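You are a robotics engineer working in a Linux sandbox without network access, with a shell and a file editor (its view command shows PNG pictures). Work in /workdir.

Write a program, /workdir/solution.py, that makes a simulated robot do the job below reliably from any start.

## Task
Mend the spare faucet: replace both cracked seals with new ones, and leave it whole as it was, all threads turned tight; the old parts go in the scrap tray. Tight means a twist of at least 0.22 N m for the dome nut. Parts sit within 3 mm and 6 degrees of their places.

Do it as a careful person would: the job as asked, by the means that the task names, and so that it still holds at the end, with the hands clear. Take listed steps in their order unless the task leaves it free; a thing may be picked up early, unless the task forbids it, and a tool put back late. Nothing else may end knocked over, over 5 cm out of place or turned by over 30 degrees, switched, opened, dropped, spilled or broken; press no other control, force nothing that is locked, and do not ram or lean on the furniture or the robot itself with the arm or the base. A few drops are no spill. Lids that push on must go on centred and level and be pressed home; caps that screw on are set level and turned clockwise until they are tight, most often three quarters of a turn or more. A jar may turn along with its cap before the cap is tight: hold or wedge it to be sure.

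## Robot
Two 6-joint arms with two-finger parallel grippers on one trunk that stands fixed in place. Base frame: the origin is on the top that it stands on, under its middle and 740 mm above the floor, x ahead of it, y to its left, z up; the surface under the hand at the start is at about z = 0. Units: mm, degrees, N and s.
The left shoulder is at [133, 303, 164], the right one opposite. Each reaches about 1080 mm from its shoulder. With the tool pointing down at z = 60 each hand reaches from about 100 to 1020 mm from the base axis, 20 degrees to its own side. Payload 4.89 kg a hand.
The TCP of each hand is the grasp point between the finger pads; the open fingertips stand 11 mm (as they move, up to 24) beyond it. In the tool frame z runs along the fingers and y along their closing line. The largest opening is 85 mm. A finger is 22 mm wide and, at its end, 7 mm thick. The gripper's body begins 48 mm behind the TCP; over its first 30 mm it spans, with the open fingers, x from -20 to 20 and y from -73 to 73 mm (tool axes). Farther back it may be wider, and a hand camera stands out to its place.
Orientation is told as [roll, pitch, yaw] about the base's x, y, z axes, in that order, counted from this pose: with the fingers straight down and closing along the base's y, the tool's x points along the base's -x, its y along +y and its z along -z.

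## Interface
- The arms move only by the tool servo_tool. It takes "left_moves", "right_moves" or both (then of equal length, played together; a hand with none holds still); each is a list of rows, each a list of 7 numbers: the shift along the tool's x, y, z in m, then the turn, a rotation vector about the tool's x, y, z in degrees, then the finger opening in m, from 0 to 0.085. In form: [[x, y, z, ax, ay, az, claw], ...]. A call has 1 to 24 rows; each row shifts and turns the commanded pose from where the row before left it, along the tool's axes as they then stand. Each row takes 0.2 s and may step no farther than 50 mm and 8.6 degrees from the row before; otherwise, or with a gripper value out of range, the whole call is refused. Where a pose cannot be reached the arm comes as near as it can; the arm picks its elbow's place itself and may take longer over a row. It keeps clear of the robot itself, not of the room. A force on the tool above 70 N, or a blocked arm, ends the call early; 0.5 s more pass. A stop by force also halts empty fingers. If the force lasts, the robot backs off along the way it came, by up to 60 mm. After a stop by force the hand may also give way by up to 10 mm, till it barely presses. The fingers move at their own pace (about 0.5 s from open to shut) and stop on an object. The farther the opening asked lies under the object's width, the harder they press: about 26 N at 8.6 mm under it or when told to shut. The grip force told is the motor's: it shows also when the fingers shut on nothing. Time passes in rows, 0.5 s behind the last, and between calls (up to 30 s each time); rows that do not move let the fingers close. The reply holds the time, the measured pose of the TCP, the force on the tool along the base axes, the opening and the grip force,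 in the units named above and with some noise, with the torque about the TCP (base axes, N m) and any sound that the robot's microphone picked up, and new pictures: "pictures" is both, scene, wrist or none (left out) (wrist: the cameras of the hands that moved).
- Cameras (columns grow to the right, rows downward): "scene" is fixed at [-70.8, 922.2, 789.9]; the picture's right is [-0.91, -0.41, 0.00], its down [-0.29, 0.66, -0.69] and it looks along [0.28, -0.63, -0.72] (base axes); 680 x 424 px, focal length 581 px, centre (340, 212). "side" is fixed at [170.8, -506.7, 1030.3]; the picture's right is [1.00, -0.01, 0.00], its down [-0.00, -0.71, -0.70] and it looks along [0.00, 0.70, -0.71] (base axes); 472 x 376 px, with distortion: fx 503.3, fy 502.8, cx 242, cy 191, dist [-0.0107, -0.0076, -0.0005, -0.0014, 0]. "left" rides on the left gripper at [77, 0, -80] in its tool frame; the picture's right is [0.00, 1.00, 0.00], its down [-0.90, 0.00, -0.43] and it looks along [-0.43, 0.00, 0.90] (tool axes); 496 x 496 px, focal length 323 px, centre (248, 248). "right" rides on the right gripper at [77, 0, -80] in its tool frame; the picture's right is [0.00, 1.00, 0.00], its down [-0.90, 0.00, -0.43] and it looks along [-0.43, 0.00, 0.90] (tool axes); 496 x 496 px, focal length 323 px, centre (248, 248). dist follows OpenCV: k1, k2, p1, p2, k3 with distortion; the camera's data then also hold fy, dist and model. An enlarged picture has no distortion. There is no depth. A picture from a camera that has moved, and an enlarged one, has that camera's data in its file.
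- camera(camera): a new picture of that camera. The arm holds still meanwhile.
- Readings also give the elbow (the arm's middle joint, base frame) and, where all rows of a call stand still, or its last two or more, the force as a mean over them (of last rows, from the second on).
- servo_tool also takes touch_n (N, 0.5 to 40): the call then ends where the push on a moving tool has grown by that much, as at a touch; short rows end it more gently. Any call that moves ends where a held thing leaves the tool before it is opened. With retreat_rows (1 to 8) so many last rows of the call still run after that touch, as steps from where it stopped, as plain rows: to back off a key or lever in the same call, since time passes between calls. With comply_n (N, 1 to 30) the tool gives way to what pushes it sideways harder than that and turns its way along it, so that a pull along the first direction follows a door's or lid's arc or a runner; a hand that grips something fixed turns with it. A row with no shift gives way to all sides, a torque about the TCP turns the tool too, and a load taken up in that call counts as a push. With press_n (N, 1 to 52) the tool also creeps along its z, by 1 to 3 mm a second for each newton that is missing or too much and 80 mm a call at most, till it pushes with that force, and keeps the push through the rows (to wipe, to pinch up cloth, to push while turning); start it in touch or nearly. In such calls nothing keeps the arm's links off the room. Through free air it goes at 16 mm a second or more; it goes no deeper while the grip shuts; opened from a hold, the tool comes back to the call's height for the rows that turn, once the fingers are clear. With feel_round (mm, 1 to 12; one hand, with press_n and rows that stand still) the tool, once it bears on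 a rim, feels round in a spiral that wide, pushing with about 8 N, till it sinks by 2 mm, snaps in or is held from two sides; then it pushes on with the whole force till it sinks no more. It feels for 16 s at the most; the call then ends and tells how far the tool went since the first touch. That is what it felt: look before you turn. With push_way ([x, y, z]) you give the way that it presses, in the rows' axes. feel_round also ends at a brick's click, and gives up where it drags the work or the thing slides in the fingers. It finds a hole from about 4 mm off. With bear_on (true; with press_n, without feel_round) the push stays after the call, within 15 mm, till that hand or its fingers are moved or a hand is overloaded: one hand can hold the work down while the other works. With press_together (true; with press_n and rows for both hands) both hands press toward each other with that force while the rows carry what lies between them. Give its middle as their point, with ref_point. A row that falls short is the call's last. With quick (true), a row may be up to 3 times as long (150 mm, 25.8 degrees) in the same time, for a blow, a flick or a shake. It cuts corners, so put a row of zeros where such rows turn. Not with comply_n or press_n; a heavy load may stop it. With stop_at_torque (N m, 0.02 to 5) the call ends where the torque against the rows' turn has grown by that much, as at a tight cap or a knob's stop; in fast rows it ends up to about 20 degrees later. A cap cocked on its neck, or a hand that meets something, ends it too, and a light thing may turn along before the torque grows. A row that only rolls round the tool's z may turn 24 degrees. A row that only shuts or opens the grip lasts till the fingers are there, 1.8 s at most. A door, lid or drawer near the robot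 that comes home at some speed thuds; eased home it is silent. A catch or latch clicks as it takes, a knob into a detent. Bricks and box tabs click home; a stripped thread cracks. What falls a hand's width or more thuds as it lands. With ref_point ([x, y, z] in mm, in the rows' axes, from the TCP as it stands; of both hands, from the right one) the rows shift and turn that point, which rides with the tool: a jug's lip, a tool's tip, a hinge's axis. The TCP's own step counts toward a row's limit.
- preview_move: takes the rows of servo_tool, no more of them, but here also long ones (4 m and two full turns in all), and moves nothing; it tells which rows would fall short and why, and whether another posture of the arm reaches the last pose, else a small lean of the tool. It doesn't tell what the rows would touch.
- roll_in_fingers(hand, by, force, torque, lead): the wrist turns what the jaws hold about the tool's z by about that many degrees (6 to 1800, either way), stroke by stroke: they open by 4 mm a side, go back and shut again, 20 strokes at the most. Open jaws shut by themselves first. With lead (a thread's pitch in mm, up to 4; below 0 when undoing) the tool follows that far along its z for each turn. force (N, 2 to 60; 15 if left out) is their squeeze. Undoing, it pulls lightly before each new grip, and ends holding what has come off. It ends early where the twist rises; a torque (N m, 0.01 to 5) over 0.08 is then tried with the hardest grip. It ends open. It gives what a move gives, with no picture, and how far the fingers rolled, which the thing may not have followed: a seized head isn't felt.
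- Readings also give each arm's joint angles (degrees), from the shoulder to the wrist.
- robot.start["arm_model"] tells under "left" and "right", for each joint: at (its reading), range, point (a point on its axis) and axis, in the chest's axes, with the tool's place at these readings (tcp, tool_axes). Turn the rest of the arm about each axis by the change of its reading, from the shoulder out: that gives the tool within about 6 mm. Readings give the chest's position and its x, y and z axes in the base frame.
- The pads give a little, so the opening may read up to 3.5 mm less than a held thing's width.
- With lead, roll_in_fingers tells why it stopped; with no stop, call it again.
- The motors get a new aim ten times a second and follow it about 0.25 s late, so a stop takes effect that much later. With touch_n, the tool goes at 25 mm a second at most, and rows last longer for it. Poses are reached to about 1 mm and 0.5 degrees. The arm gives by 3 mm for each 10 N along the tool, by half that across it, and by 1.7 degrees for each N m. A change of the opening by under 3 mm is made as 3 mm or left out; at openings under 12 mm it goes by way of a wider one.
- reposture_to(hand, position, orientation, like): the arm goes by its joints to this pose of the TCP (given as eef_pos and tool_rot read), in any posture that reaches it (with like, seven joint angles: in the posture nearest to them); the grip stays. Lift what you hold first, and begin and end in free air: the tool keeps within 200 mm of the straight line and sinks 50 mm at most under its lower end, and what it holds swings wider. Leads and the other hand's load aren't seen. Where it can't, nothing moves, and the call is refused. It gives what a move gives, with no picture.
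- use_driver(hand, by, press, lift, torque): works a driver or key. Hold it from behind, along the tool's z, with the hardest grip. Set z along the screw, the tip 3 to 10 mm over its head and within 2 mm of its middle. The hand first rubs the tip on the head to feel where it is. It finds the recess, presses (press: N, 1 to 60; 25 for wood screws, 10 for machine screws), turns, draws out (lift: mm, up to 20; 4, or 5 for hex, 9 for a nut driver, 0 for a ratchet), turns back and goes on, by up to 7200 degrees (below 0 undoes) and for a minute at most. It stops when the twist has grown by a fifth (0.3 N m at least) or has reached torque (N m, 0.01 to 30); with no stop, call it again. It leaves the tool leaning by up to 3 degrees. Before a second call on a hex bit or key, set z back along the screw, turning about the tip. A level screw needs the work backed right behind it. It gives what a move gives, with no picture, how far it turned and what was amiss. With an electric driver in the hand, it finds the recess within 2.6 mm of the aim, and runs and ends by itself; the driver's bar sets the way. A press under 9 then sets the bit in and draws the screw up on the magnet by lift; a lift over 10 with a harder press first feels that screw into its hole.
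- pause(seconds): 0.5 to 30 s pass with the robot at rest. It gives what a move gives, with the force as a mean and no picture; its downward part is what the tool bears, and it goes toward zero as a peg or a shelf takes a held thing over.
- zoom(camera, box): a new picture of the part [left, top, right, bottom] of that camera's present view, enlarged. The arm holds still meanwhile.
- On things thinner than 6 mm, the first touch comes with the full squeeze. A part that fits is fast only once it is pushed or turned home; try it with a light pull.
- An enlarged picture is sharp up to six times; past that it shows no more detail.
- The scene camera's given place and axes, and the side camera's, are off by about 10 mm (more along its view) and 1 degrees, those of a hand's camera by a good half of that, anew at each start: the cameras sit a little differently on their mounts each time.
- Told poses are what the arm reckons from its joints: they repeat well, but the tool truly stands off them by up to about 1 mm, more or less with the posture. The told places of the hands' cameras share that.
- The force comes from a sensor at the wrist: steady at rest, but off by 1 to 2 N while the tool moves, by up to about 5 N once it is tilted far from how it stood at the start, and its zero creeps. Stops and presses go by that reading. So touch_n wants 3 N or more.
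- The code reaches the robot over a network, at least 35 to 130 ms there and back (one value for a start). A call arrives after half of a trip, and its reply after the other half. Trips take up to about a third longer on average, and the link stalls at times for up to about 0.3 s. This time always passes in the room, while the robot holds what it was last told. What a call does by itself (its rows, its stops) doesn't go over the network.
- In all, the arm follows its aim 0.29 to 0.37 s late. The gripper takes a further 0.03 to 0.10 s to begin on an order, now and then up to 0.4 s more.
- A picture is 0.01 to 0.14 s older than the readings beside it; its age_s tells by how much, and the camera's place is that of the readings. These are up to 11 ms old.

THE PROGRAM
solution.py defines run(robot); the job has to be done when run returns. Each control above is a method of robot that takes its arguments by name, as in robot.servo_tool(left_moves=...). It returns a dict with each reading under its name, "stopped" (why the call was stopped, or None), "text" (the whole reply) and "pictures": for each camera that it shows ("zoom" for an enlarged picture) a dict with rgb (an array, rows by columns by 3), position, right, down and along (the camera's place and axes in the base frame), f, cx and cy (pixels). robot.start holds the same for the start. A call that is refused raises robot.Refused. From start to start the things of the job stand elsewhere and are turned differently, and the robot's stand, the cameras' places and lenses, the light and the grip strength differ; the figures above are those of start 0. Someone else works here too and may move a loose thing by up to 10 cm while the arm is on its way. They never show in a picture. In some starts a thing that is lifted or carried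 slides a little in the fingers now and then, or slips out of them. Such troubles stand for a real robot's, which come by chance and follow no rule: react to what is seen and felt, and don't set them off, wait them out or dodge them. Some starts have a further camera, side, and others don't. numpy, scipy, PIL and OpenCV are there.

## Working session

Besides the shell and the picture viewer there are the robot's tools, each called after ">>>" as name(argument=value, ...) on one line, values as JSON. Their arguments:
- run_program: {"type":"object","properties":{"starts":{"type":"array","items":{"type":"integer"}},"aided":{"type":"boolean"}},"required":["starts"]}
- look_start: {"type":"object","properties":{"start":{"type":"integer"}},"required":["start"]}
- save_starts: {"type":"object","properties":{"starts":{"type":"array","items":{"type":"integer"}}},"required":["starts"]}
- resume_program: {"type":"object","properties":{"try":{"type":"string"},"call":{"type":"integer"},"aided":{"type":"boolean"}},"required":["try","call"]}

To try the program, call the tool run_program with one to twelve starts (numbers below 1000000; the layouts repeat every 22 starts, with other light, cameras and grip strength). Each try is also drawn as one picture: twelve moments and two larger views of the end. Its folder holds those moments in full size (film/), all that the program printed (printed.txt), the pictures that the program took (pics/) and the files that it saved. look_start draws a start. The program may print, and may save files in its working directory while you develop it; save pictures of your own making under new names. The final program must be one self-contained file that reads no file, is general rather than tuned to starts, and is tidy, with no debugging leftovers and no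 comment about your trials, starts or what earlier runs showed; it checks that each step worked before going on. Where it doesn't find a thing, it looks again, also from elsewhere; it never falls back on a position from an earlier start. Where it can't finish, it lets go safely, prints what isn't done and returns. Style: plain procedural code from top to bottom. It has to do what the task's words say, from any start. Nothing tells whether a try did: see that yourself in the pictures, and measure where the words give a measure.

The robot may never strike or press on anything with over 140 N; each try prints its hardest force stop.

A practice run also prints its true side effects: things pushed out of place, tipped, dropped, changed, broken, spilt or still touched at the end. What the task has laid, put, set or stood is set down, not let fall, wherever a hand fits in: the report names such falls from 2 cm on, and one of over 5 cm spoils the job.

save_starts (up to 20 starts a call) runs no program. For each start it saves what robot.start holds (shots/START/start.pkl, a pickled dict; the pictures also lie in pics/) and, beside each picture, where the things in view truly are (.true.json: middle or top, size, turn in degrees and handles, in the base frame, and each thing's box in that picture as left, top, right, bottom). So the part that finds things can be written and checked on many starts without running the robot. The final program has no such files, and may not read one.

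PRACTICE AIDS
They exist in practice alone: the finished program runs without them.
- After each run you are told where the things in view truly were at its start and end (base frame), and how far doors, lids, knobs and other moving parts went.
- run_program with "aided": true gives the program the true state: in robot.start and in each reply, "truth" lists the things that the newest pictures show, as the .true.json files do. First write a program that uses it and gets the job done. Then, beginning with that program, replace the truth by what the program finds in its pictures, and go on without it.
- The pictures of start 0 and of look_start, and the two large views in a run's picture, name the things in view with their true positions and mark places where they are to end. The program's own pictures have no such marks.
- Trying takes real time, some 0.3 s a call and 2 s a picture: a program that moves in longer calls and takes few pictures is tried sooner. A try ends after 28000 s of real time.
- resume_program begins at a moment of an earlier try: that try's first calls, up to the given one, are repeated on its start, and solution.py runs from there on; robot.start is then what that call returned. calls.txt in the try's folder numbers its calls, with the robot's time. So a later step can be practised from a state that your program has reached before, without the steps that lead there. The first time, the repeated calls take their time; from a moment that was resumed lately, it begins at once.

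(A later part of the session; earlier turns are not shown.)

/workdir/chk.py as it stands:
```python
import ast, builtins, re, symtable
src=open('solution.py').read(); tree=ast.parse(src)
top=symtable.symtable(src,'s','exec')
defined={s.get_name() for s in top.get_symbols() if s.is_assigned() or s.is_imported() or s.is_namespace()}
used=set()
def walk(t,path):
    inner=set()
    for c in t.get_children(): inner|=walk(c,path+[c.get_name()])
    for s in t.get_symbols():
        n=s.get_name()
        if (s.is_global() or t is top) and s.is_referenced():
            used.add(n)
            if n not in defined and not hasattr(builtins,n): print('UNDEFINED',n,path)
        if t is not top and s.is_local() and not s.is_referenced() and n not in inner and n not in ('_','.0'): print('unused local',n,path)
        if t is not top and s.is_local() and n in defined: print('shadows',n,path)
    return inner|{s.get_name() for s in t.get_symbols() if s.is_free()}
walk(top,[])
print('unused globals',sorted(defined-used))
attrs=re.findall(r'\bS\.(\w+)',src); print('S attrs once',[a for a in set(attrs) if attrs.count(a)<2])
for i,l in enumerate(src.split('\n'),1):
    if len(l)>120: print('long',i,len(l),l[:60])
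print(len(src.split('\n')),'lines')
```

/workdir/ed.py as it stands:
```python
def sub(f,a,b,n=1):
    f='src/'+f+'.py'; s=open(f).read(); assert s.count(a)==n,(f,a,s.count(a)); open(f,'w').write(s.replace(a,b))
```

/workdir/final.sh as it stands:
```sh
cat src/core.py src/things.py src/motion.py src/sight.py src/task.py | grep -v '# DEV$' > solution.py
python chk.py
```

```bash
cd /workdir && cat src/sight.py
```

```text
# ---------------------------------------------------------------- the hand camera

def camera_frame(view, error=None):
    """Place and axes of the hand camera at a view, set right by the error of its mount."""
    error = S.mount_error if error is None else error
    return view.place + view.axes @ error[:3], view.axes @ turn(error[3:], 1)


def project(view, points, error=None):
    """Pixels (column + i row) at which a view shows points, and pixels to the mm there."""
    place, axes = camera_frame(view, error)
    local = (points - place) @ axes
    scale = view.focal / np.maximum(local[..., 2], 1.0)
    return (local[..., 0] + 1j * local[..., 1]) * scale + view.centre, scale


def unproject(view, pixel, height):
    place, axes = camera_frame(view)
    ray = axes @ [(pixel - view.centre).real, (pixel - view.centre).imag, view.focal]
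    return place + ray * (height - place[2]) / ray[2]


def sample(image, pixels, order=1):
    return map_coordinates(image, [pixels.imag, pixels.real], order=order)


def blurred(image, width):
    return gaussian_filter(image, (width, width, 0)[:image.ndim])


def tints(views, points):
    """The log colours at these points in each of the views, counted from the grey of the table."""
    return np.vstack([np.column_stack([sample(view.light[..., channel], project(view, points)[0])
                                       for channel in range(3)]) - view.grey for view in views])


def view_of(picture, pose, opening):
    """A picture with its log colours, the part that arm and leaflet leave free, and its edges (angles doubled)."""
    view = SimpleNamespace(place=np.array(picture['position']), focal=picture['f'],
                           axes=np.column_stack([picture['right'], picture['down'], picture['along']]),
                           centre=picture['cx'] + 1j * picture['cy'] - (0.5 + 0.5j),
                           light=blurred(np.log(picture['rgb'].astype(np.float32) + 20), 0.8))
    joints, (tips, body) = joints_for(pose), hand_shape(opening)
    cover = np.vstack([placed(tips + [0, 0, 0, 4], *pose), placed(body[:4], *pose)]
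                      + ([] if joints is None else [arm_shape(joints)[0]])
                      + [ball for ball in S.room.get('leaflet', ()) if ball[2] > 30])
    view.free = np.ones(view.light.shape[:2], np.float32)
    for pixel, scale, radius in zip(*project(view, cover[:, :3]), cover[:, 3]):
        if scale < 10:
            cv2.circle(view.free, (int(pixel.real), int(pixel.imag)), int(radius * scale), 0, -1)
    light = view.light[view.free > 0]
    view.grey = np.median(light - light[:, 1:2], axis=0) + np.median(light[:, 1])
    slope = np.gradient(view.light, axis=1) + 1j * np.gradient(view.light, axis=0)
    view.contrast = (np.abs(slope) ** 2).sum(axis=2)
    view.edges = view.free * (slope ** 2).sum(axis=2) / (view.contrast + 20 * np.quantile(view.contrast, 0.3) + 1e-6)
    return view


def note_bare_table(view):
    """Mark the cells of the table that a view sees steeply from above as bare or not."""
    pixels = project(view, TABLE_CELLS)[0]
    rays = TABLE_CELLS - view.place
    seen = (sample(view.free, pixels, 0) > 0) & (np.hypot(rays[:, 0], rays[:, 1]) < 0.75 * view.place[2])
    S.bare[seen] = sample(maximum_filter(view.contrast, 3), pixels[seen], 0) < 0.008


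def on_table(places):
    return (places[:, 0] > NEAR_EDGE) & (places[:, 0] < FAR_WALL) & (places[:, 1] < S.post[1] + LEFT_OF_FAUCET)


def bare_table(body):
    under = (cdist(TABLE_CELLS[:, :2], body[:, :2]) < body[:, 3]).any(axis=1)
    return under.any() and on_table(TABLE_CELLS[under]).all() and S.bare[under].mean() > 0.97


def take_view():
    reply = S.robot.camera(camera='left')
    keep(reply)  # DEV
    view = view_of(reply['pictures']['left'], tool_pose(), S.now['left_gripper_width'])
    note_bare_table(view)
    return view


def look_at(target, distance, yaw=None, tilt=0, apart=(), swing=180):
    """Take a view of the target, about at this yaw and tilt, away from some other views and within a swing."""
    def room(option):
        axes = downward(option[0], CAMERA_LEAN + option[1])
        camera = target - distance * axes @ turn(Y, -CAMERA_LEAN)[:, 2]
        pose = camera - axes @ CAMERA_PLACE, axes
        joints = joints_for(pose, 0)
        if joints is None or -joints[0] > swing or any(
                np.linalg.norm(camera - view.place) < 0.3 * distance for view in apart):
            return -np.inf
        poses[option] = pose
        hidden = gap(balls(target + 10 * Z, camera, 15), np.vstack([arm_shape(joints)[0], S.room['mast']])) < 0
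        return -np.inf if hidden else clearance(pose, S.opening, load=S.load and S.load.shape)
    poses, yaw = {}, tool_yaw() if yaw is None else yaw
    options = sorted(product(range(-180, 180, 15), range(-45, 46, 15)),
                     key=lambda option: abs(wrap(option[0] - yaw)) / 8 + abs(option[1] - tilt))
    travel(poses[roomiest(options, room)])
    return take_view()


# ---------------------------------------------------------------- fitting outlines to edges

def match(view, edges, outline, origins, order=1):
    """How well the edges of a view follow the outline at each of the origins, from 0 to 1."""
    points = origins[..., None, :] + outline[:, :3]
    pixels, scale = project(view, points)
    way = project(view, points + outline[:, 3:6])[0] - pixels
    way /= np.abs(way) + 1e-9
    return -(sample(edges, pixels + 1j * way * scale * outline[:, 6], order) * way.conj() ** 2).real.mean(axis=-1)


def softened(view, near, step):
    """The edges of a view, spread so that a search in these steps near a point does not miss them."""
    return blurred(view.edges, max(0.8, 0.45 * step * view.focal / np.linalg.norm(view.place - near)))


def minimum(cost, start, step):
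    simplex = start + step * (np.eye(len(start) + 1, len(start)) - 0.25)
    options = dict(initial_simplex=simplex, xatol=step / 15, fatol=1)
    return minimize(cost, start, method='Nelder-Mead', options=options).x


def refine(views, outline, origin, yaw, step=4.0, turning=True):
    """Shift and turn an outline, in ever finer steps, to where it fits best."""
    def score(x):
        shape = turned(outline, turn(Z, yaw + lever * x[2]))
        return np.mean([match(view, edges, shape, origin + x * [1, 1, 0]) for view, edges in zip(views, fields)])
    lever, best = np.degrees(turning / np.linalg.norm(outline[:, :2], axis=1).mean()), np.zeros(3)
    for size in np.geomspace(step, 1.5, 2 + int(step / 8)):
        fields = [softened(view, origin, size) for view in views]
        best = minimum(lambda x: -score(x), best, size)
    return SimpleNamespace(origin=origin + best * [1, 1, 0], yaw=yaw + lever * best[2], score=score(best))


def refine_freely(views, outline, frame):
    """Shift and turn an outline in all directions, from a frame to the one where it fits best."""
    def moved(x):
        axes = frame[1] @ turn(x[3:] * [3, 1, 1], 1)
        return frame[0] + x[:3] + (frame[1] - axes) @ outline[:, :3].mean(axis=0), axes

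    def score(x):
        origin, axes = moved(x)
        return np.mean([match(view, edges, turned(outline, axes), origin) for view, edges in zip(views, fields)])
    best = np.zeros(6)
    for size in (7, 4, 2):
        fields = [softened(view, frame[0], size) for view in views]
        best = minimum(lambda x: -score(x), best, size)
    return SimpleNamespace(frame=moved(best), outline=outline, score=score(best))


def places_round(centre, reach, step):
    span = np.arange(-reach, reach + 1, step)
    return np.array([[centre[0] + x, centre[1] + y, 0.0] for x, y in product(span, span)])


def search(views, outline, origins, step, yaws, count):
    """The best few fits of an outline that begin at any of these origins and yaws, the best first."""
    scores = np.zeros((len(yaws), len(origins)))
    for view in views:
        edges = softened(view, origins.mean(axis=0), step)
        seen = sample(view.free, project(view, origins + outline[:, 2].mean() * Z)[0], 0) > 0
        for row, yaw in zip(scores, yaws):
            row[seen] += match(view, edges, turned(outline, turn(Z, yaw)), origins[seen], 0)
    fits = []
    while len(fits) < count and scores.max() > 0:
        row, column = np.unravel_index(scores.argmax(), scores.shape)
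        fits.append(refine(views, outline, origins[column], yaws[row], step, turning=len(yaws) > 1))
        scores[:, np.linalg.norm(origins - origins[column], axis=1) < max(20, 2.5 * step)] = 0
    return sorted(fits, key=lambda fit: -fit.score)


# ---------------------------------------------------------------- finding the loose things

def has_colour_of(name, views, fit):
    """The tray is red, the new seals are black and the old ones browner than all round them; the nut is neither."""
    if name == 'tray':
        return np.quantile(tints(views, fit.origin + circle(40, TRAY_FLOOR)[:, :3]) @ RED, 0.7) > 0.3
    foot, axes = lying(name, fit.origin, fit.yaw, fit.roll)
    wall = np.vstack([circle((RING_RADIUS + RING_BORE) / 2, height, 24)[:, :3] for height in (5, RING_HEIGHT)])
    wall = tints(views, foot + wall @ axes.T)
    table = tints(views, fit.origin + circle(RING_RADIUS + 12, 0, 24)[:, :3])
    brown = np.median(wall @ YELLOW) - np.quantile(table @ YELLOW, 0.85) > 0.07
    dark = np.median(wall) - np.quantile(table, 0.06 if fit.roll else 0.5) < -0.45
    grey = np.quantile(wall @ YELLOW, 0.75) < 0.11 and np.median(wall @ RED) < 0.3
    return {'new seal': grey and dark, 'old seal': brown, 'nut': grey and not dark, 'spout': True}[name]


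def darkest(views, origin):
    """Where a black seal covers the darkest pixels. Shadows mislead this less than they do its edges."""
    def brightness(shift):
        return sum(sample(view.light[..., 1], project(view, origin + [*shift, 0] + body)[0]).mean() for view in views)
    body = np.vstack([circle(radius, height, 24)[:, :3] for radius in (14.5, 17) for height in (2, 5, 8)])
    return origin + [*minimum(brightness, np.zeros(2), 3), 0]


def is_open(name, places):
    """Whether these places lie on this job's part of the table, with nothing known there that could be mistaken."""
    harmless = (name, 'tray', 'nut') if name == 'spout' else (name, 'tray')
    others = np.vstack([shape for other, shape in S.room.items() if other not in harmless] + [[*S.shoulder, 66]])
    others = others[others[:, 2] - others[:, 3] < 60]
    free = (cdist(places[:, :2], others[:, :2]) - others[:, 3]).min(axis=1) > 2
    return free & on_table(places) & (flat_distance(places.T, S.post) < 680)


def sightings(name, views, centre, reach, rolls=(0,)):
    """The places within reach of the centre at which the views show such a thing, the likeliest first."""
    kind, fits = KINDS[name], []
    origins = places_round(centre, reach, kind.step)
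    origins = origins[is_open(name, origins)]
    for roll in rolls if len(origins) else ():
        foot, axes = lying(name, roll=roll)
        outline = turned(kind.lies[roll].outline, axes, foot)
        size = np.linalg.norm(outline[:, :2], axis=1).mean()
        yaws = (0,) if size < 30 and roll != 90 else np.arange(0, 360, np.degrees(1.3 * kind.step / size))
        for fit in search(views, outline, origins, kind.step, yaws, 3 + int(reach / 30)):
            fit.outline, fit.roll, fit.worth = outline, roll, fit.score / kind.lies[roll].score
            fit.middle = fit.origin + turn(Z, fit.yaw) @ outline[:, :3].mean(axis=0)
            fits.append(fit)
    fits.sort(key=lambda fit: -fit.worth - 0.6 * (fit.roll != 0 and name == 'nut'))
    log('  sight', name, [(f.origin[:2].round().tolist(), round(float(f.yaw)), f.roll, round(float(f.score), 2), int(has_colour_of(name, views, f)), int(is_open(name, f.middle[None])[0])) for f in fits[:3]])  # DEV
    return [fit for fit in fits
            if fit.worth > 1 and has_colour_of(name, views, fit) and is_open(name, fit.middle[None])[0]]


def look_round(guess):
    """Views of the table from ever new sides: first at the guess, then round it, then all over."""
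    views = []
    around = [guess + 200 * heading(way) for way in range(0, 360, 60)]
    for index, target in enumerate([guess] * 3 + around + 2 * [at_height(place, 0) for place in SWEEP]):
        try:
            views = views[-6:] + [look_at(target, 430 if index else 340, apart=views)]
        except Trouble:
            get_clear()
            continue
        yield views[-1]


def locate(name, guess, wanted):
    """Find a loose thing, and measure its place and the way it lies in two close views."""
    tried, rolls = [], list(KINDS[name].lies)
    for view in look_round(at_height(guess, 0)):
        found = sightings(name, [view], unproject(view, view.centre, 0), int(0.6 * view.place[2]), rolls)
        for rough in sorted(found, key=lambda fit: flat_distance(fit.origin, guess) > 25)[:3]:
            if not wanted(rough) or sum(flat_distance(rough.middle, place) < 15 for place in tried) > 1:
                continue
            tried.append(rough.middle)
            try:
                close = [look_at(rough.middle, 250)]
                close.append(look_at(rough.middle, 250, rough.yaw + 90 if name == 'spout' else None, -15, close))
            except Trouble:
                get_clear()
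                close = [view]
            for fit in sightings(name, close, rough.origin, 6 * KINDS[name].step, rolls)[:1]:
                fit.views = close
                if name == 'new seal' and fit.roll == 0:
                    fit.origin = darkest(close, fit.origin)
                log('located', name, fit.origin, fit.yaw, fit.roll, fit.score, true_place(name, fit.origin))  # DEV
                return fit
    raise Trouble(f'the {name} is nowhere to be seen')


def find(name, wanted=lambda fit: True):
    """Look for a loose thing, beginning where it was last known to be."""
    fit = locate(name, S.places[name].pop() if S.places[name] else S.post, wanted)
    note_loose(name, fit.origin, fit.yaw, fit.roll)
    return fit


def may_be_fallen_spout(frame):
    """Whether the spout can lie so. One along the faucet is not believed: the faucet's own edges look like that."""
    body = placed(KINDS['spout'].shape, *frame)
    tube = heading(bearing(frame[1] @ (TUBE[3] - TUBE[1])))
    return -8 < lowest(body) < 45 and gap(body * [1, 1, 1, 0], S.room['faucet']) > 0 and abs(tube @ S.along) < 0.98


def fit_fallen_spout(views):
    """The best fit of a spout that lies anyhow on or against the faucet, or None."""
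    kind, origins, fits = KINDS['spout'], places_round(S.post, 180, 9), []
    for (roll, lie), dip in product(kind.lies.items(), (-12, 6, 24)):
        axes = turn(Y, dip) @ turn(X, roll)
        body = placed(kind.shape, 0 * Z, axes)
        foot = -at_height(body.mean(axis=0), lowest(body))
        yaws = [yaw for yaw in range(0, 360, 10) if may_be_fallen_spout(within((0 * Z, turn(Z, yaw)), (foot, axes)))]
        for rough in search(views, turned(lie.outline, axes, foot), origins, 9, yaws, 4):
            fits.append(refine_freely(views, lie.outline, within((rough.origin, turn(Z, rough.yaw)), (foot, axes))))
    return max((fit for fit in fits if may_be_fallen_spout(fit.frame)), key=lambda fit: fit.score, default=None)


def check_still_there(name, fit):
    """Look again from where the hand is, to make sure that a thing has not been moved."""
    view = take_view()
    again = refine([view], fit.outline, fit.origin, fit.yaw, turning=False)
    share = sample(view.free, project(view, fit.origin + fit.outline[:, :3] @ turn(Z, fit.yaw).T)[0]).mean()
    log('again', name, again.origin - fit.origin, again.score, share)  # DEV
    if again.score < 0.6 * KINDS[name].lies[fit.roll].score * share:
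        raise Trouble(f'the {name} is no longer where it was')


# ---------------------------------------------------------------- the first look round

def cap_spots(view, colour):
    """Pixels of the spots of a cap's size that have more of a colour than all round them."""
    size = CAP_RADIUS * view.focal / np.linalg.norm(view.place - unproject(view, view.centre, CAP_HEIGHT))
    tint = (view.light @ colour).astype(np.float32)
    span = np.arange(-int(1.8 * size), int(1.8 * size) + 1)
    offsets = span + 1j * span[:, None]
    smooth = blurred(tint, 0.4 * size)
    excess = (smooth - cv2.dilate(smooth, (abs(abs(offsets) - 1.7 * size) < 0.7).astype(np.uint8))) * view.free
    spots = []
    for row, column in np.argwhere((excess == maximum_filter(excess, len(span))) & (excess > 0.16)):
        pixels = column + 1j * row + offsets[abs(offsets) < 1.5 * size]
        inside = sample(tint, pixels) > smooth[row, column] - 0.6 * excess[row, column]
        if inside.any():
            spots.append(pixels[inside].mean())
    return spots


def spot_caps(views):
    """The blue and the red cap of the faucet's handles: the pair that most views show at the right distance."""
    pairs = np.array([[unproject(view, blue, CAP_HEIGHT), unproject(view, red, CAP_HEIGHT)] for view in views
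                      for blue, red in product(cap_spots(view, BLUE), cap_spots(view, RED))]).reshape(-1, 2, 3)
    pairs = pairs[np.abs(np.linalg.norm(pairs[:, 1] - pairs[:, 0], axis=1) - 2 * CAP_REACH) < 12]
    alike = cdist(pairs.reshape(-1, 6), pairs.reshape(-1, 6)) < 45
    if len(pairs) == 0 or alike.sum(axis=1).max() < 2:
        raise Trouble('the faucet is nowhere to be seen')
    return pairs[alike[alike.sum(axis=1).argmax()]].mean(axis=0)


def measure_faucet(views):
    """Fit the places of the caps and the error of the camera's mount to all views."""
    def misfit(x):
        caps = x[6:].reshape(2, 3)
        misses = np.array([project(view, caps[cap], x[:6])[0] - spot for view, cap, spot in sights])
        return np.concatenate([misses.real, misses.imag, x[:3] / 15, x[3:6] / 1.5, caps[:, 2] - CAP_HEIGHT,
                               [np.linalg.norm(caps[1] - caps[0]) - 2 * CAP_REACH]])
    spots = [(view, cap, spot) for view in views for cap in (0, 1) for spot in cap_spots(view, (BLUE, RED)[cap])]
    guess = np.append(S.mount_error, spot_caps(views))
    for gate in (22, 8, 3):
        expected = [project(view, guess[6:].reshape(2, 3)[cap], guess[:6]) for view, cap, _ in spots]
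        sights = [spot for spot, (pixel, scale) in zip(spots, expected) if abs(spot[2] - pixel) < gate * scale]
        if len(sights) < 4:
            raise Trouble('the faucet is not seen well enough')
        guess = least_squares(misfit, guess, loss='soft_l1', f_scale=0.5).x
    S.mount_error, (blue, red) = guess[:6], guess[6:].reshape(2, 3)
    note_faucet(at_height((blue + red) / 2, 0), heading(bearing(red - blue)))
    log('faucet', len(sights), guess)  # DEV
    measure_spout(views)


def fit_on_post(views, outline, heights, dips):
    """The yaw, height and dip at which an outline of the spout fits best on the post, and the score of that fit."""
    middles = S.post + np.outer(np.add(heights, HUB_HEIGHT / 2), Z)
    outline, options = turned(outline, np.eye(3), -HUB_HEIGHT / 2 * Z), list(product(range(-180, 180), dips))
    fields = [softened(view, middles[0], 2) for view in views]
    scores = np.array([np.mean([match(view, edges, turned(outline, turn(Z, yaw) @ turn(Y, dip)), middles)
                                for view, edges in zip(views, fields)], axis=0) for yaw, dip in options])
    best, level = np.unravel_index(scores.argmax(), scores.shape)
    log('spout', options[best], heights[level], scores.max())  # DEV
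    return SimpleNamespace(yaw=options[best][0], dip=options[best][1], height=heights[level], score=scores.max())


def measure_spout(views):
    """Find the yaw of the spout that is at home on its post."""
    fit = fit_on_post(views, wire(TUBE[1:6], 8, TUBE_RADIUS), [HUB_FOOT], [0])
    if fit.score < 0.1:
        raise Trouble('the spout is not to be seen')
    note_spout(fit.yaw)


def measure_leaflet(views):
    """Find the leaflet that leans behind the work, to keep the arm off it."""
    outline, extra = wire(LEAFLET[[0, 1, 2, 3, 0]], 30), []
    for _ in range(3):
        fit = search(views + extra, outline, places_round([450, 380], 300, 12), 12, range(-135, -44, 3), 12)[0]
        extra.append(look_at(fit.origin + 110 * Z, 480, 0, -15, extra, SAFE_SWING))
        again = refine(extra[-1:], outline, fit.origin, fit.yaw)
        log('leaflet', fit.origin, fit.yaw, fit.score, again.score)  # DEV
        if again.score > 0.38:
            break
    corners = fit.origin + LEAFLET @ turn(Z, fit.yaw).T
    S.room['leaflet'] = np.vstack([balls(*ends, 14, 20) for ends in np.linspace(corners[[0, 3]], corners[[1, 2]], 22)])
    del S.room['unseen']


def survey():
    """Look over the table from high up, with the shoulder kept off the work, and then closely at the faucet."""
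    S.room.pop('leaflet', None)
    S.room['unseen'] = balls([540, -600, 110], [540, 900, 110], 180)
    rise(max(0, 380 - S.aim[0][2]))
    for place in SWEEP:
        S.views.append(look_at(at_height(place, 50), 470, apart=S.views, swing=SAFE_SWING))
    measure_faucet(S.views)
    measure_leaflet(S.views)
    close = []
    for yaw, tilt, distance in ((0, 15, 300), (-90, 15, 240), (180, -15, 250), (120, -15, 300), (60, 0, 240)):
        close.append(look_at(S.post + 70 * Z, distance, yaw, tilt))
    measure_faucet(S.views + close)
    for name, count in (('tray', 1), ('new seal', 2)):
        fits = [fit for view in S.views for fit in sightings(name, [view], unproject(view, view.centre, 0), 300)]
        places = []
        for fit in sorted(fits, key=lambda fit: -fit.score):
            if all(flat_distance(fit.origin, place) > 30 for place in places):
                places.append(fit.origin)
        S.places[name] = places[:count][::-1]
    log('places', S.places)  # DEV
```

```bash
cd /workdir && cat src/core.py src/things.py
```

```text
"""Replace both seals of the spare faucet with the left arm. Lengths in mm, angles in degrees."""
from collections import defaultdict
from contextlib import suppress
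from itertools import product
from types import SimpleNamespace

import cv2
import numpy as np
from scipy.ndimage import gaussian_filter, map_coordinates, maximum_filter
from scipy.optimize import least_squares, minimize
from scipy.spatial.distance import cdist
from scipy.spatial.transform import Rotation

X, Y, Z = np.eye(3)

# The arm: its links, the joints' ranges for working poses, how far beyond them it may go on the way between such
# poses, and the hand camera in the tool frame.
UPPER_ARM, FOREARM, WRIST_LINK, WRIST_OFFSET, TOOL_LENGTH = 425.0, 393.0, 100.0, 134.0, 242.0
JOINT_LOW = np.array([-165, -88, 8, -60, 15, -168])
JOINT_HIGH = np.array([165, 105, 157.3, 265, 165, 168])
JOINT_SLACK = 4.0
CAMERA_PLACE, CAMERA_LEAN = np.array([77.0, 0.0, -80.0]), 25.5

MARGIN, SAFE_SWING = 8.0, 22.0

# The room: its walls, the table's near edge, and how far the table goes on to the left of the faucet.
FAR_WALL, SIDE_WALL, NEAR_EDGE, LEFT_OF_FAUCET = 725.0, 1130.0, -60.0, 410.0

# Where the camera is pointed to see the table in the left arm's reach, and that table in cells.
SWEEP = ((260, 650), (260, 550), (480, 350), (480, 350), (280, 300), (250, 0), (100, 220))
TABLE_CELLS = np.array(list(product(range(0, 800, 5), range(-200, 1050, 5), [0])), float)
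BLUE, RED, YELLOW = np.array([[-1.0, 0.0, 1.0], [1.0, -1.0, 0.0], [0.0, 1.0, -1.0]])

# The faucet, in heights above the table. The spout's frame is at the foot of its hub, x along the tube.
CAP_REACH, CAP_HEIGHT, CAP_RADIUS = 100.0, 76.7, 6.5
LOWER_SEAT, HUB_FOOT, UPPER_SEAT, NUT_FOOT, STUD_TOP = 44.0, 50.0, 92.0, 102.0, 115.5
RING_RADIUS, RING_BORE, RING_HEIGHT = 18.0, 13.5, 10.0
NUT_RADIUS, NUT_BORE, NUT_WALL, NUT_HEIGHT, THREAD_PITCH = 20.0, 10.0, 16.0, 27.0, 1.5
HUB_RADIUS, HUB_NECK, HUB_BORE, HUB_HEIGHT, TUBE_RADIUS, OUTLET_RADIUS = 23.0, 19.5, 13.0, 43.0, 10.0, 11.0
TUBE = np.array([[15, 0, 19.5], [40, 0, 27], [62, 0, 34.5], [130, 0, 65], [143, 0, 64], [151, 0, 58], [153, 0, 46],
                 [153, 0, 32]])
TUBE_GRIP, TUBE_MIDDLE = np.array([50.0, 0.0, 32.0]), np.array([117.0, 0.0, 61.5])
TUBE_SLOPE, SPOUT_SAG = 24.0, 2.0
TRAY_HALF, TRAY_FLOOR, TRAY_RIM = np.array([62.0, 47.0]), 4.0, 22.0
LEAFLET = np.array([[-210, -96, 5], [210, -96, 5], [210, 48, 267], [-210, 48, 267]])
TIGHTEN_TO = 0.3

S = SimpleNamespace()


class Trouble(Exception):
    """A step went wrong."""


# ---------------------------------------------------------------- geometry

def turn(axis, angle):
    return Rotation.from_rotvec(np.asarray(axis, float) * angle, degrees=True).as_matrix()


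def heading(angle):
    return np.array([np.cos(np.radians(angle)), np.sin(np.radians(angle)), 0.0])


def bearing(vector):
    return np.degrees(np.arctan2(vector[1], vector[0]))


def wrap(angle):
    return (angle + 180) % 360 - 180


def at_height(point, z):
    return np.array([point[0], point[1], z], float)


def flat_distance(a, b):
    return np.hypot(a[0] - b[0], a[1] - b[1])


def downward(yaw, lean=0.0):
    """Tool axes, fingers down. A lean turns about the closing line and takes the wrist toward yaw."""
    return turn(Z, yaw) @ turn(Y, lean) @ np.diag([-1.0, 1.0, -1.0])


def fingertip(opening):
    """How far the fingertips stand beyond the TCP."""
    return np.interp(opening, [20, 36, 46, 60, 85], [23.3, 22.3, 21.0, 18.2, 10.0])


def swung(pose, centre, angle, lift=0.0):
    """The pose turned about the upright line through centre."""
    spin = turn(Z, angle)
    return centre + spin @ (pose[0] - centre) + lift * Z, spin @ pose[1]


def within(frame, pose):
    """A pose that is given in a frame, in the base frame."""
    return frame[0] + frame[1] @ pose[0], frame[1] @ pose[1]


def inverse(frame):
    return -frame[1].T @ frame[0], frame[1].T


def shifted(pose, shift):
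    return pose[0] + shift, pose[1]


def drawn_back(pose, distance):
    return shifted(pose, -distance * pose[1][:, 2])


def line(start, end, step=35.0, twist=8.0):
    """Poses along the straight way from start to end, one for each row."""
    spin = Rotation.from_matrix(start[1].T @ end[1]).as_rotvec(degrees=True)
    count = int(max(1, np.ceil(np.linalg.norm(end[0] - start[0]) / step), np.ceil(np.linalg.norm(spin) / twist)))
    return [(start[0] + (end[0] - start[0]) * k / count, start[1] @ turn(spin, k / count))
            for k in range(1, count + 1)]


def balls(start, end, radius, spacing=None):
    """A rod as a row of balls (x, y, z, radius)."""
    count = int(np.linalg.norm(np.subtract(end, start)) / (spacing or radius)) + 2
    return np.column_stack([np.linspace(start, end, count), np.full(count, float(radius))])


def placed(shape, origin, axes):
    return np.column_stack([origin + shape[:, :3] @ axes.T, shape[:, 3]])


def lowest(shape):
    return (shape[:, 2] - shape[:, 3]).min()


def gap(these, those):
    return (cdist(these[:, :3], those[:, :3]) - these[:, 3:] - those[:, 3]).min()


# ---------------------------------------------------------------- model of the left arm

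def arm_points(joints):
    """The arm's sideways axis, its elbow, two wrist points and the tool's pose at these joint angles."""
    ahead, side = heading(-joints[0]), heading(-joints[0] - 90)
    upper, fore, link = np.radians([joints[1], joints[1] + joints[2], joints[1] + joints[2] - joints[3] + 90])
    elbow = S.shoulder + UPPER_ARM * (np.sin(upper) * ahead + np.cos(upper) * Z)
    first = elbow + FOREARM * (np.sin(fore) * ahead + np.cos(fore) * Z)
    axis = np.sin(link) * ahead + np.cos(link) * Z
    wrist = first + WRIST_OFFSET * side + WRIST_LINK * axis
    along = turn(axis, joints[4] - 90) @ np.cross(axis, side)
    across = turn(along, -joints[5]) @ -axis
    axes = np.column_stack([across, np.cross(along, across), along])
    return side, elbow, first, wrist, (wrist + TOOL_LENGTH * along, axes)


def joints_for(pose, slack=JOINT_SLACK):
    """Joint angles for a tool pose with the elbow up, or None where it is out of reach."""
    along = pose[1][:, 2]
    wrist = pose[0] - TOOL_LENGTH * along - S.shoulder
    radius = np.hypot(wrist[0], wrist[1])
    if radius < WRIST_OFFSET + 25 - 3 * slack:
        return None
    swing = bearing(wrist) + np.degrees(np.arcsin(WRIST_OFFSET / radius))
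    ahead, side = heading(swing), heading(swing - 90)
    axis = np.cross(side, along)
    axis /= np.linalg.norm(axis)
    first = wrist - WRIST_LINK * axis
    out, up = first @ ahead, first[2]
    cosine = (out ** 2 + up ** 2 - UPPER_ARM ** 2 - FOREARM ** 2) / (2 * UPPER_ARM * FOREARM)
    if abs(cosine) > 1:
        return None
    bend = np.arccos(cosine)
    upper = np.arctan2(out, up) - np.arctan2(FOREARM * np.sin(bend), UPPER_ARM + FOREARM * cosine)
    link = np.arctan2(axis @ ahead, axis[2])
    across = pose[1][:, 0]
    roll = np.arctan2(np.cross(axis, across) @ along, -axis @ across)
    joints = np.degrees([-np.radians(swing), upper, bend, upper + bend - link + np.pi / 2,
                         np.arccos(along @ side), roll])
    return joints if np.all(joints > JOINT_LOW - slack) and np.all(joints < JOINT_HIGH + slack) else None


def hand_shape(opening):
    """The hand as balls in the tool frame: the fingers, and the rest with the camera."""
    half, tip = opening / 2, fingertip(opening)
    finger = [(-6, half + 4, tip - 5, 5), (6, half + 4, tip - 5, 5), (0, half + 6, tip - 20, 10),
              (0, half + 12, tip - 42, 15)]
    knuckle = [(0, half / 2 + 28, -45, 20), (0, half / 2 + 30, -68, 20)]
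    body = [(0, 0, -85, 38), (0, 0, -120, 42), (0, 0, -160, 42), (-42, 0, -102, 22), (82, 0, -92, 25),
            (48, 0, -125, 22)]
    mirror = np.array([1, -1, 1, 1])
    return np.vstack([finger, finger * mirror]), np.vstack([knuckle, knuckle * mirror, body])


def arm_shape(joints):
    """The arm as balls: its column, shoulder and upper arm, which the hand can meet; and all that moves."""
    side, elbow, first, wrist, tool = arm_points(joints)
    second = first + WRIST_OFFSET * side
    upper = balls(S.shoulder + 138 * side, elbow + 138 * side, 56, 45)
    near = np.vstack([balls(at_height(S.shoulder, 20), S.shoulder + 10 * Z, 66),
                      balls(S.shoulder + 60 * side, S.shoulder + 160 * side, 64, 35), upper])
    return near, np.vstack([balls(S.shoulder + 95 * side, S.shoulder + 138 * side, 82), upper,
                            balls(elbow, first, 48, 50), balls(first - 20 * side, second, 50),
                            balls(second - 0.25 * (wrist - second), wrist, 52),
                            balls(wrist - 20 * tool[1][:, 2], wrist + 50 * tool[1][:, 2], 50)])


def clearance(pose, opening, ignore=(), load=None, slack=0.0):
    """Least distance of the arm from the room and from itself. Hand and load may come close to what is ignored."""
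    joints = joints_for(pose, slack)
    if joints is None:
        return -100.0
    near, arm = arm_shape(joints)
    tips, body = (placed(shape, *pose) for shape in hand_shape(opening))
    hand = np.vstack([tips, body] + ([] if load is None else [placed(load, *pose)]))
    return min([gap(hand, near) - 24, lowest(body), lowest(arm)]
               + [gap(arm if name in ignore else np.vstack([arm, hand]), shape) for name, shape in S.room.items()])


def arm_room(pose):
    """Least distance of the arm, without the hand, from the room at this pose."""
    joints = joints_for(pose)
    return np.inf if joints is None else gap(arm_shape(joints)[1], np.vstack(list(S.room.values())))


# ---------------------------------------------------------------- models of the things

def wire(corners, spacing, radius=0.0):
    """An outline along the corners: rows of point, direction, and the offset of a rod's flank."""
    rows = []
    for a, b in zip(np.array(corners, float), np.array(corners[1:], float)):
        count = max(1, round(np.linalg.norm(b - a) / spacing))
        rows += [[*(a + (b - a) * (k + 0.5) / count), *(b - a) / np.linalg.norm(b - a), flank]
                 for k in range(count) for flank in {radius, -radius}]
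    return np.array(rows)


def circle(radius, height, count=16):
    return np.array([[*(radius * heading(angle) + height * Z), *heading(angle + 90), 0]
                     for angle in np.arange(count) * 360 / count])


def turned(outline, axes, shift=(0, 0, 0)):
    return np.column_stack([outline[:, :3] @ axes.T + shift, outline[:, 3:6] @ axes.T, outline[:, 6]])


def rods(corners, radius):
    return np.vstack([balls(a, b, radius) for a, b in zip(corners, corners[1:])])


def way_to_lie(outline, score, dip=0.0, height=0.0, onto=0, tilts=(0, 0), cant=0.0):
    """The outline and the least score of its fit; the dip of the thing's x axis, its cant about that axis and the
    height of its origin; and for a fallen thing the roll to bring it to, with the tilts of the hand that takes it
    up and sets it down."""
    return SimpleNamespace(outline=np.vstack(outline), score=score, dip=dip, height=height, onto=onto, tilts=tilts,
                           cant=cant)


def seal_kind():
    """A kind of thing has a shape, a step for searching it, a way to grip it, and for each roll about its x axis
    at which it can rest a way to lie."""
    rims = [circle(radius, height) for radius in (RING_RADIUS, RING_BORE) for height in (1, RING_HEIGHT)]
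    tread = [circle(RING_RADIUS - 1.5, height, 24)[1:12] for height in (0, RING_HEIGHT)]
    tread.append(wire([1.5 * Z, (RING_HEIGHT - 1.5) * Z], 1.4, RING_RADIUS))
    lies = {0: way_to_lie(rims, 0.32), 90: way_to_lie(tread, 0.42, 0, RING_RADIUS, 0, (30, -30))}
    return SimpleNamespace(shape=np.array([[0, 0, 5, RING_RADIUS]]), step=4, lies=lies, widths=(10, 39), opening=48,
                           squeeze=22.5, grip=5 * Z, slope=0, flips=(90, -90))


def nut_kind():
    dome = [[NUT_RADIUS * np.cos(angle), 0, NUT_WALL + (NUT_HEIGHT - NUT_WALL) * np.sin(angle)]
            for angle in np.linspace(0, np.pi, 7)]
    knurl = [wire(NUT_RADIUS * heading(angle) + np.outer([2, NUT_WALL - 2], Z), 4) for angle in range(45, 136, 15)]
    flank = [circle(NUT_RADIUS, 0)[1:8], circle(NUT_RADIUS, NUT_WALL)[2:7], wire([0 * Z, NUT_WALL * Z], 5, NUT_RADIUS),
             wire(dome, 8), *knurl]
    lies = {0: way_to_lie([circle(NUT_RADIUS, NUT_WALL, 24)], 0.27),
            90: way_to_lie(flank, 0.34, 0, NUT_RADIUS, 0, (33, -33)),
            180: way_to_lie([circle(NUT_RADIUS, 0, 24), circle(NUT_BORE, 0)], 0.42, 0, NUT_HEIGHT, 90, (50, -39))}
    return SimpleNamespace(shape=np.array([[0, 0, 12, NUT_RADIUS + 3]]), step=4, lies=lies, widths=(37, 43),
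                           opening=56, squeeze=25, grip=9 * Z, slope=0, flips=(90, -90))


def spout_kind():
    streaks = [wire(TUBE[1:5], 14, offset) for offset in (1.5, 6.5, TUBE_RADIUS)]
    neck, foot = circle(HUB_NECK, HUB_HEIGHT), circle(HUB_RADIUS, 0)
    flank = [wire([0.6 * TUBE[0] + 0.4 * TUBE[1], *TUBE[1:]], 9, TUBE_RADIUS - 0.3), wire([6 * Z, 40 * Z], 7, HUB_NECK)]
    outlet = turned(circle(OUTLET_RADIUS, 0, 28), np.eye(3), TUBE[-1])
    underside = [circle(HUB_NECK + 1, 4.5), circle(HUB_BORE, 6), outlet]
    lies = {0: way_to_lie([*streaks, neck, circle(HUB_BORE, HUB_HEIGHT)], 0.38, 12.5, 5.2, cant=-2),
            94: way_to_lie([*flank, neck[1:8], foot[1:8]], 0.37, 2.8, HUB_RADIUS, 0, (32, -50)),
            -94: way_to_lie([*flank, neck[9:], foot[9:]], 0.37, 2.8, HUB_RADIUS, 0, (32, -50)),
            180: way_to_lie([*streaks, *underside], 0.4, -12.7, 45.7, 94, (42, -32))}
    shape = np.vstack([balls(18 * Z, 24 * Z, HUB_RADIUS + 3), rods(TUBE, TUBE_RADIUS + 1)])
    return SimpleNamespace(shape=shape, step=6, lies=lies, widths=(17, 25), opening=42, squeeze=0, grip=TUBE_GRIP,
                           slope=TUBE_SLOPE, flips=(0, 180))


def tray_kind():
    x, y = TRAY_HALF
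    sides = [[[12 - x, s * y, TRAY_RIM], [x - 12, s * y, TRAY_RIM]] for s in (-1, 1)]
    ends = [[[s * x, 12 - y, TRAY_RIM], [s * x, y - 12, TRAY_RIM]] for s in (-1, 1)]
    return SimpleNamespace(shape=rods([[x, y, 14], [x, -y, 14], [-x, -y, 14], [-x, y, 14], [x, y, 14]], 8), step=8,
                           lies={0: way_to_lie([wire(side, 12) for side in sides + ends], 0.4)})


KINDS = {'new seal': seal_kind(), 'old seal': seal_kind(), 'nut': nut_kind(), 'spout': spout_kind(),
         'tray': tray_kind()}


def lying(name, spot=0 * Z, yaw=0, roll=0):
    """The frame of a thing that lies on the table."""
    lie = KINDS[name].lies[roll]
    return at_height(spot, lie.height), turn(Z, yaw) @ turn(Y, lie.dip) @ turn(X, roll + lie.cant)


def note_loose(name, spot, yaw, roll=0):
    """Remember where a thing lies on the table. Seals are too low to be in the way."""
    S.places[name].append(spot)
    if 'seal' not in name:
        S.room[name] = placed(KINDS[name].shape, *lying(name, spot, yaw, roll))


def spout_on_post(height=HUB_FOOT, dip=0.0):
    """The frame of the spout with its hub this high on the post, sagging about the hub's middle."""
    axes = turn(Z, S.spout_yaw) @ turn(Y, dip)
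    return at_height(S.post, height) + (Z - axes[:, 2]) * HUB_HEIGHT / 2, axes


def note_spout(yaw, height=HUB_FOOT):
    """Remember that the spout is on the post, at this yaw."""
    S.spout_yaw = yaw
    S.room['spout'] = placed(rods(TUBE, TUBE_RADIUS + 1.5), *spout_on_post(height))


def note_faucet(post, along):
    S.post, S.along, side = post, along, np.cross(Z, along)
    board = [balls(post + s * side - 145 * along + 10 * Z, post + s * side + 145 * along + 10 * Z, 16)
             for s in (-32, 0, 32)]
    handles = [balls(post + s * along + 35 * Z, post + s * along + 55 * Z, 27) for s in (-CAP_REACH, CAP_REACH)]
    deck = balls(post - CAP_REACH * along + 13 * Z, post + CAP_REACH * along + 13 * Z, 26, 12)
    S.room['faucet'] = np.vstack([*board, *handles, deck])
    S.room['post'] = balls(post + 30 * Z, post + 108 * Z, 22, 12)


def note_surroundings():
    """The walls behind and beside the table, and the mast between the arms."""
    S.room['walls'] = np.array([[FAR_WALL + 1e5, 500, 200, 1e5], [400, SIDE_WALL + 1e5, 200, 1e5]])
    S.room['mast'] = np.vstack([balls([0, 0, 20], [0, 0, 50], 50), balls([-90, 0, 75], [60, 0, 75], 32),
                                balls([-10, 0, 80], [-110, 20, 850], 32), [[-90, 20, 850, 75]]])
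```

```bash
cd /workdir && cat src/motion.py src/dev.py src/exp2.py
```

```text
# ---------------------------------------------------------------- moving

def act(name, **arguments):
    S.now = getattr(S.robot, name)(**arguments)


def tool_pose(hand='left'):
    spin = Rotation.from_euler('xyz', S.now[hand + '_tool_rot'], degrees=True).as_matrix()
    return np.array(S.now[hand + '_eef_pos']), spin @ downward(0)


def tool_yaw():
    return bearing(tool_pose()[1][:, 1]) - 90


def force():
    return np.array(S.now['left_ft_force'])


def steps(start, poses):
    """Shift and turn from each pose to the next, in the tool's axes."""
    return [[*(a[1].T @ (b[0] - a[0]) / 1000), *Rotation.from_matrix(a[1].T @ b[1]).as_rotvec(degrees=True)]
            for a, b in zip([start] + poses, poses)]


def play(moves, **options):
    """Play the rows at the present opening. True if a touch or a twist ended them early."""
    for first in range(0, len(moves), 24):
        rows = np.array(moves[first:first + 24], float)
        act('servo_tool', left_moves=[[*row, S.opening / 1000] for row in rows.tolist()], **options)
        for row in rows:
            S.aim = S.aim[0] + S.aim[1] @ row[:3] * 1000, S.aim[1] @ turn(row[3:], 1)
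        trace(options)  # DEV
        point, axes = tool_pose()
        if 'press_n' in options:
            S.aim = shifted(S.aim, (point - S.aim[0]) @ axes[:, 2] * axes[:, 2])
        astray = np.linalg.norm(point - S.aim[0]) > 1.2 or np.abs(axes - S.aim[1]).max() > 0.01
        if S.now['stopped'] or astray and rows[:, :6].any() and np.linalg.norm(force()) < 5:
            S.aim = point, axes
        if 'out of reach' in S.now['text'] or 'blocked' in (S.now['stopped'] or ''):
            S.aim = point, axes
            raise Trouble('the arm could not get there')
        if S.now['stopped']:
            return True
    return False


def fingers(opening):
    S.opening = opening
    play([[0] * 6])


def rest():
    """Stand still for a moment and give the mean force."""
    play([[0] * 6] * 2)
    return force()


def follow(poses, **options):
    """Go through the poses. True if the tool touched something on the way."""
    if min(arm_room(pose) for pose in poses) < min(0, arm_room(S.aim)) - 2:
        raise Trouble('the arm would touch something')
    while play(steps(S.aim, poses), **options):
        if 'left the tool' not in S.now['stopped']:
            return True
        check_load()
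        nearest = int(np.argmin([np.linalg.norm(pose[0] - tool_pose()[0]) for pose in poses]))
        poses = line(S.aim, poses[nearest]) + poses[nearest + 1:]
    return False


def move(pose, step=35.0):
    if follow(line(S.aim, pose, step)):
        raise Trouble('the hand met something')


def feel(pose, push=4.0, step=4.0):
    """Go slowly toward the pose. True if the tool touched something first."""
    return follow(line(S.aim, pose, step), touch_n=push)


def rise(height, step=35.0):
    move(shifted(S.aim, height * Z), step)


def back_off(distance):
    move(drawn_back(S.aim, distance))


def roll_tool(angle, pitch=0.0, step=18.0, **options):
    """Turn about the tool's own axis, clockwise from above, and follow a thread of that pitch."""
    count = int(abs(angle) / (step + 0.01)) + 1
    return play([[0, 0, pitch * angle / 360 / count / 1000, 0, 0, angle / count]] * count, **options)


def check_load():
    """Make sure that what was picked up is still between the fingers."""
    if S.load is not None and not holds(*KINDS[S.load.name].widths):
        name, S.load = S.load.name, None
        S.places[name].append(at_height(tool_pose()[0], 0))
        raise Trouble(f'the {name} is not in the fingers')


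def holds(least, most):
    return least < S.now['left_gripper_width'] < most and S.now['left_gripper_force'] > 1.5


def joint_way(start, end):
    """Poses from start to end with all joints turning evenly, close enough together for one row each."""
    first, last = joints_for(start), joints_for(end)
    if first is None or last is None:
        return None
    count = int(np.abs(last - first).max() / 8) + 1
    while True:
        way = [arm_points(first + (last - first) * k / count)[-1] for k in range(1, count)] + [end]
        sizes = np.array(steps(start, way))
        if np.linalg.norm(sizes[:, :3], axis=1).max() < 0.04 and np.linalg.norm(sizes[:, 3:], axis=1).max() < 8.2:
            return way
        count += 1 + count // 6


def travel(goal):
    """Take the lowest way to the goal that keeps clear of the room and of the arm itself."""
    def room(pose):
        return min(clearance(pose, S.opening, (), load, JOINT_SLACK), lowest(placed(ends, *pose)) - 15)
    start, load = S.aim, S.load and S.load.shape
    ends = hand_shape(S.opening)[0] if load is None else load
    needed = min(2 * MARGIN, room(start), room(goal)) - 2
    best, widest = None, min(needed, 0) - 0.1
    for height, slant in product((0, 120, 170, 220, 280, 340, 420), (False, True)):
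        tops = [shifted(pose, (-pose[1][:, 2] if slant else Z) * max(0, height - pose[0][2])) for pose in (start, goal)]
        way = joint_way(*tops)
        if way is None:
            continue
        way = line(start, tops[0]) + way + line(tops[1], goal)
        free = min(map(room, way))
        if free > widest:
            best, widest = way, free
        if widest >= needed:
            break
    if best is None:
        raise Trouble('there is no clear way for the arm')
    if follow(best):
        raise Trouble('the hand met something on its way')
    check_load()


def roomiest(options, room, enough=3 * MARGIN):
    """The first of the options that has enough room, else the one with most. Each failure uses up some margin."""
    best, widest = None, MARGIN / 2 - 1.5 * S.failures
    for option in options:
        free = room(option)
        if free >= enough:
            return option
        if free > widest:
            best, widest = option, free
    if best is None:
        raise Trouble('there is no room for the hand')
    return best


def yaws_from_here(spacing=15):
    """All yaws of the tool: first the nearest to its present one, and after a failure others."""
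    now = tool_yaw() + 50 * S.failures
    return sorted(range(-180, 180, spacing), key=lambda yaw: abs(wrap(yaw - now)))


def clear_sweep(room):
    """Least and greatest yaw of the longest sweep of the tool that has room all along."""
    yaws = np.arange(-180, 180, 5)
    free = np.tile([room(yaw) > MARGIN for yaw in yaws], 2)
    best, length = (0, 0), 0
    for index, clear in enumerate(free):
        length = length + 1 if clear else 0
        if length - 1 > (best[1] - best[0]) / 5:
            best = (5 * (index - length + 1) - 180, 5 * index - 180)
    return best


def park_right_arm():
    start = tool_pose('right')
    base = np.array(S.now['chest position']) + S.robot.start['arm_model']['right']['point'][0]
    high = at_height(start[0], max(start[0][2], 430)), start[1]
    way = line(start, high, 45) + line(high, (at_height(base + [330, 60, 0], high[0][2]), start[1]), 45)
    act('servo_tool', right_moves=[[*map(float, step), 0.085] for step in steps(start, way)][:24])


def unfold_left_arm():
    """Where the arm starts bent over backward, fold it up above its base and swing it round behind."""
    joints, usual = np.delete(S.now['left_joint angles'], 2), joints_for(tool_pose())
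    if usual is not None and abs(usual[0] - joints[0]) < 10:
        return
    folded, front = np.array([joints[0], -40, 80, 40, 90, joints[5]]), np.array([0, -40, 80, 40, 90, 0])
    stations = [*np.linspace(joints, folded, 3)[1:], *np.linspace(folded, front, 5)[1:], [0, -25, 85, 60, 90, 0]]
    for station in stations:
        point, axes = arm_points(station)[-1]
        angles = Rotation.from_matrix(axes @ downward(0)).as_euler('xyz', degrees=True)
        act('reposture_to', hand='left', position=point.tolist(), orientation=angles.tolist(),
            like=np.insert(np.array(station, float), 2, 0).tolist())
        S.aim = tool_pose()
        log('reposture', S.now['left_joint angles'], S.now['stopped'])  # DEV


# ---- DEV
import pickle
np.set_printoptions(precision=1, suppress=True, linewidth=200)
TRACE = open('trace.txt', 'w')
def plain(v):
    if isinstance(v, (float, np.floating)): return '%.2f' % v
    if isinstance(v, np.ndarray): return str(np.round(v, 1).tolist())
    if isinstance(v, (list, tuple)): return '[' + ', '.join(map(plain, v)) + ']'
    if isinstance(v, dict): return '{' + ', '.join(f'{k}: {plain(x)}' for k, x in v.items()) + '}'
    return str(v)
def log(*a):
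    TRACE.write('# ' + ' '.join(map(plain, a)) + '\n'); TRACE.flush()
def trace(options):
    n = S.now
    TRACE.write(f"{n['time_s']} p{n['left_eef_pos']} r{n['left_tool_rot']} F{n['left_ft_force']} T{n['left_torque']} w{n['left_gripper_width']}/{n['left_gripper_force']} q{n['left_joint angles'][0]} e{np.round(tool_pose()[0] - S.aim[0], 1).tolist()} {options or ''} {(n['stopped'] or '')[:70]}"
                + ''.join(' | ' + l[:150] for l in n['text'].split('\n') if not l.startswith(('time_s', 'left_', 'right_', 'chest', 'left joints', 'stopped', 'right joints'))) + '\n'); TRACE.flush()
def named(T, name):
    return [t for t in T if t['name'] == name]
KEPT = []
def keep(reply):
    picture = {k: v for k, v in reply['pictures']['left'].items() if k != 'rgb'}
    KEPT.append(dict(picture=picture, pose=tool_pose(), opening=S.now['left_gripper_width'], truth=reply.get('truth', []),
                     mount=S.mount_error.copy(), room=dict(S.room), time=S.now['time_s']))
    pickle.dump(KEPT, open('views.pkl', 'wb'))
    log('view', len(KEPT) - 1, tool_pose()[0])
TRUE_NAMES = {'new seal': 'seal', 'old seal': 'cracked seal', 'nut': 'dome nut', 'spout': 'swivel spout', 'tray': 'fix scrap'}
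def true_place(name, near):
    T = [t for k in KEPT[-2:] for t in named(k['truth'], TRUE_NAMES[name])]
    if not T: return ''
    t = min(T, key=lambda t: flat_distance(t.get('centre', t.get('top')), near))
    return 'TRUE', t.get('centre', t.get('top')), t['yaw'], t.get('tilt')


# ---- gremlin
import inspect
G = SimpleNamespace(count=0, picks=None)
plain_follow, plain_keep, plain_run = follow, keep, run
class TooLong(Exception): pass
def follow(poses, **options):
    if S.load is not None and inspect.stack()[1].function == 'travel':
        if G.picks is None:
            G.rng = np.random.default_rng(int(S.robot.start['pictures']['left']['rgb'].sum()))
            first = int(G.rng.integers(0, 5)); G.picks = (first, int(G.rng.integers(first + 3, 11)))
        G.count += 1
        if G.count - 1 in G.picks:
            k = int(G.rng.integers(1, len(poses)))
            if plain_follow(poses[:k]): return True
            was = S.opening
            log('GREMLIN', S.load.name, tool_pose()[0])
            fingers(S.now['left_gripper_width'] + (26 if 'seal' in S.load.name else 10)); rest(); fingers(was)
            check_load()
            poses = poses[k:]
    return plain_follow(poses, **options)
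def keep(reply):
    plain_keep(reply)
    if len(KEPT) > 105: raise TooLong()
def run(robot):
    try: plain_run(robot)
    except TooLong: print('TOO LONG')
```

```bash
cd /workdir && python - <<'E'
from ed import sub
sub('motion','"""Where the arm starts bent over backward, fold','"""Where the arm stands bent over backward, fold')
E
sh final.sh | grep -v "unused local"; wc -l solution.py; grep -n "DEV\|log(\|trace\|truth\|GREMLIN\|open(" solution.py; python -c "import solution; print('ok')"; cp solution.py final_a.py
```

```text
unused globals ['run']
S attrs once []
1796 lines
1795 solution.py
593:                           light=blurred(np.log(picture['rgb'].astype(np.float32) + 20), 0.8))
749:def is_open(name, places):
762:    origins = origins[is_open(name, origins)]
774:            if fit.worth > 1 and has_colour_of(name, views, fit) and is_open(name, fit.middle[None])[0]]
ok
```

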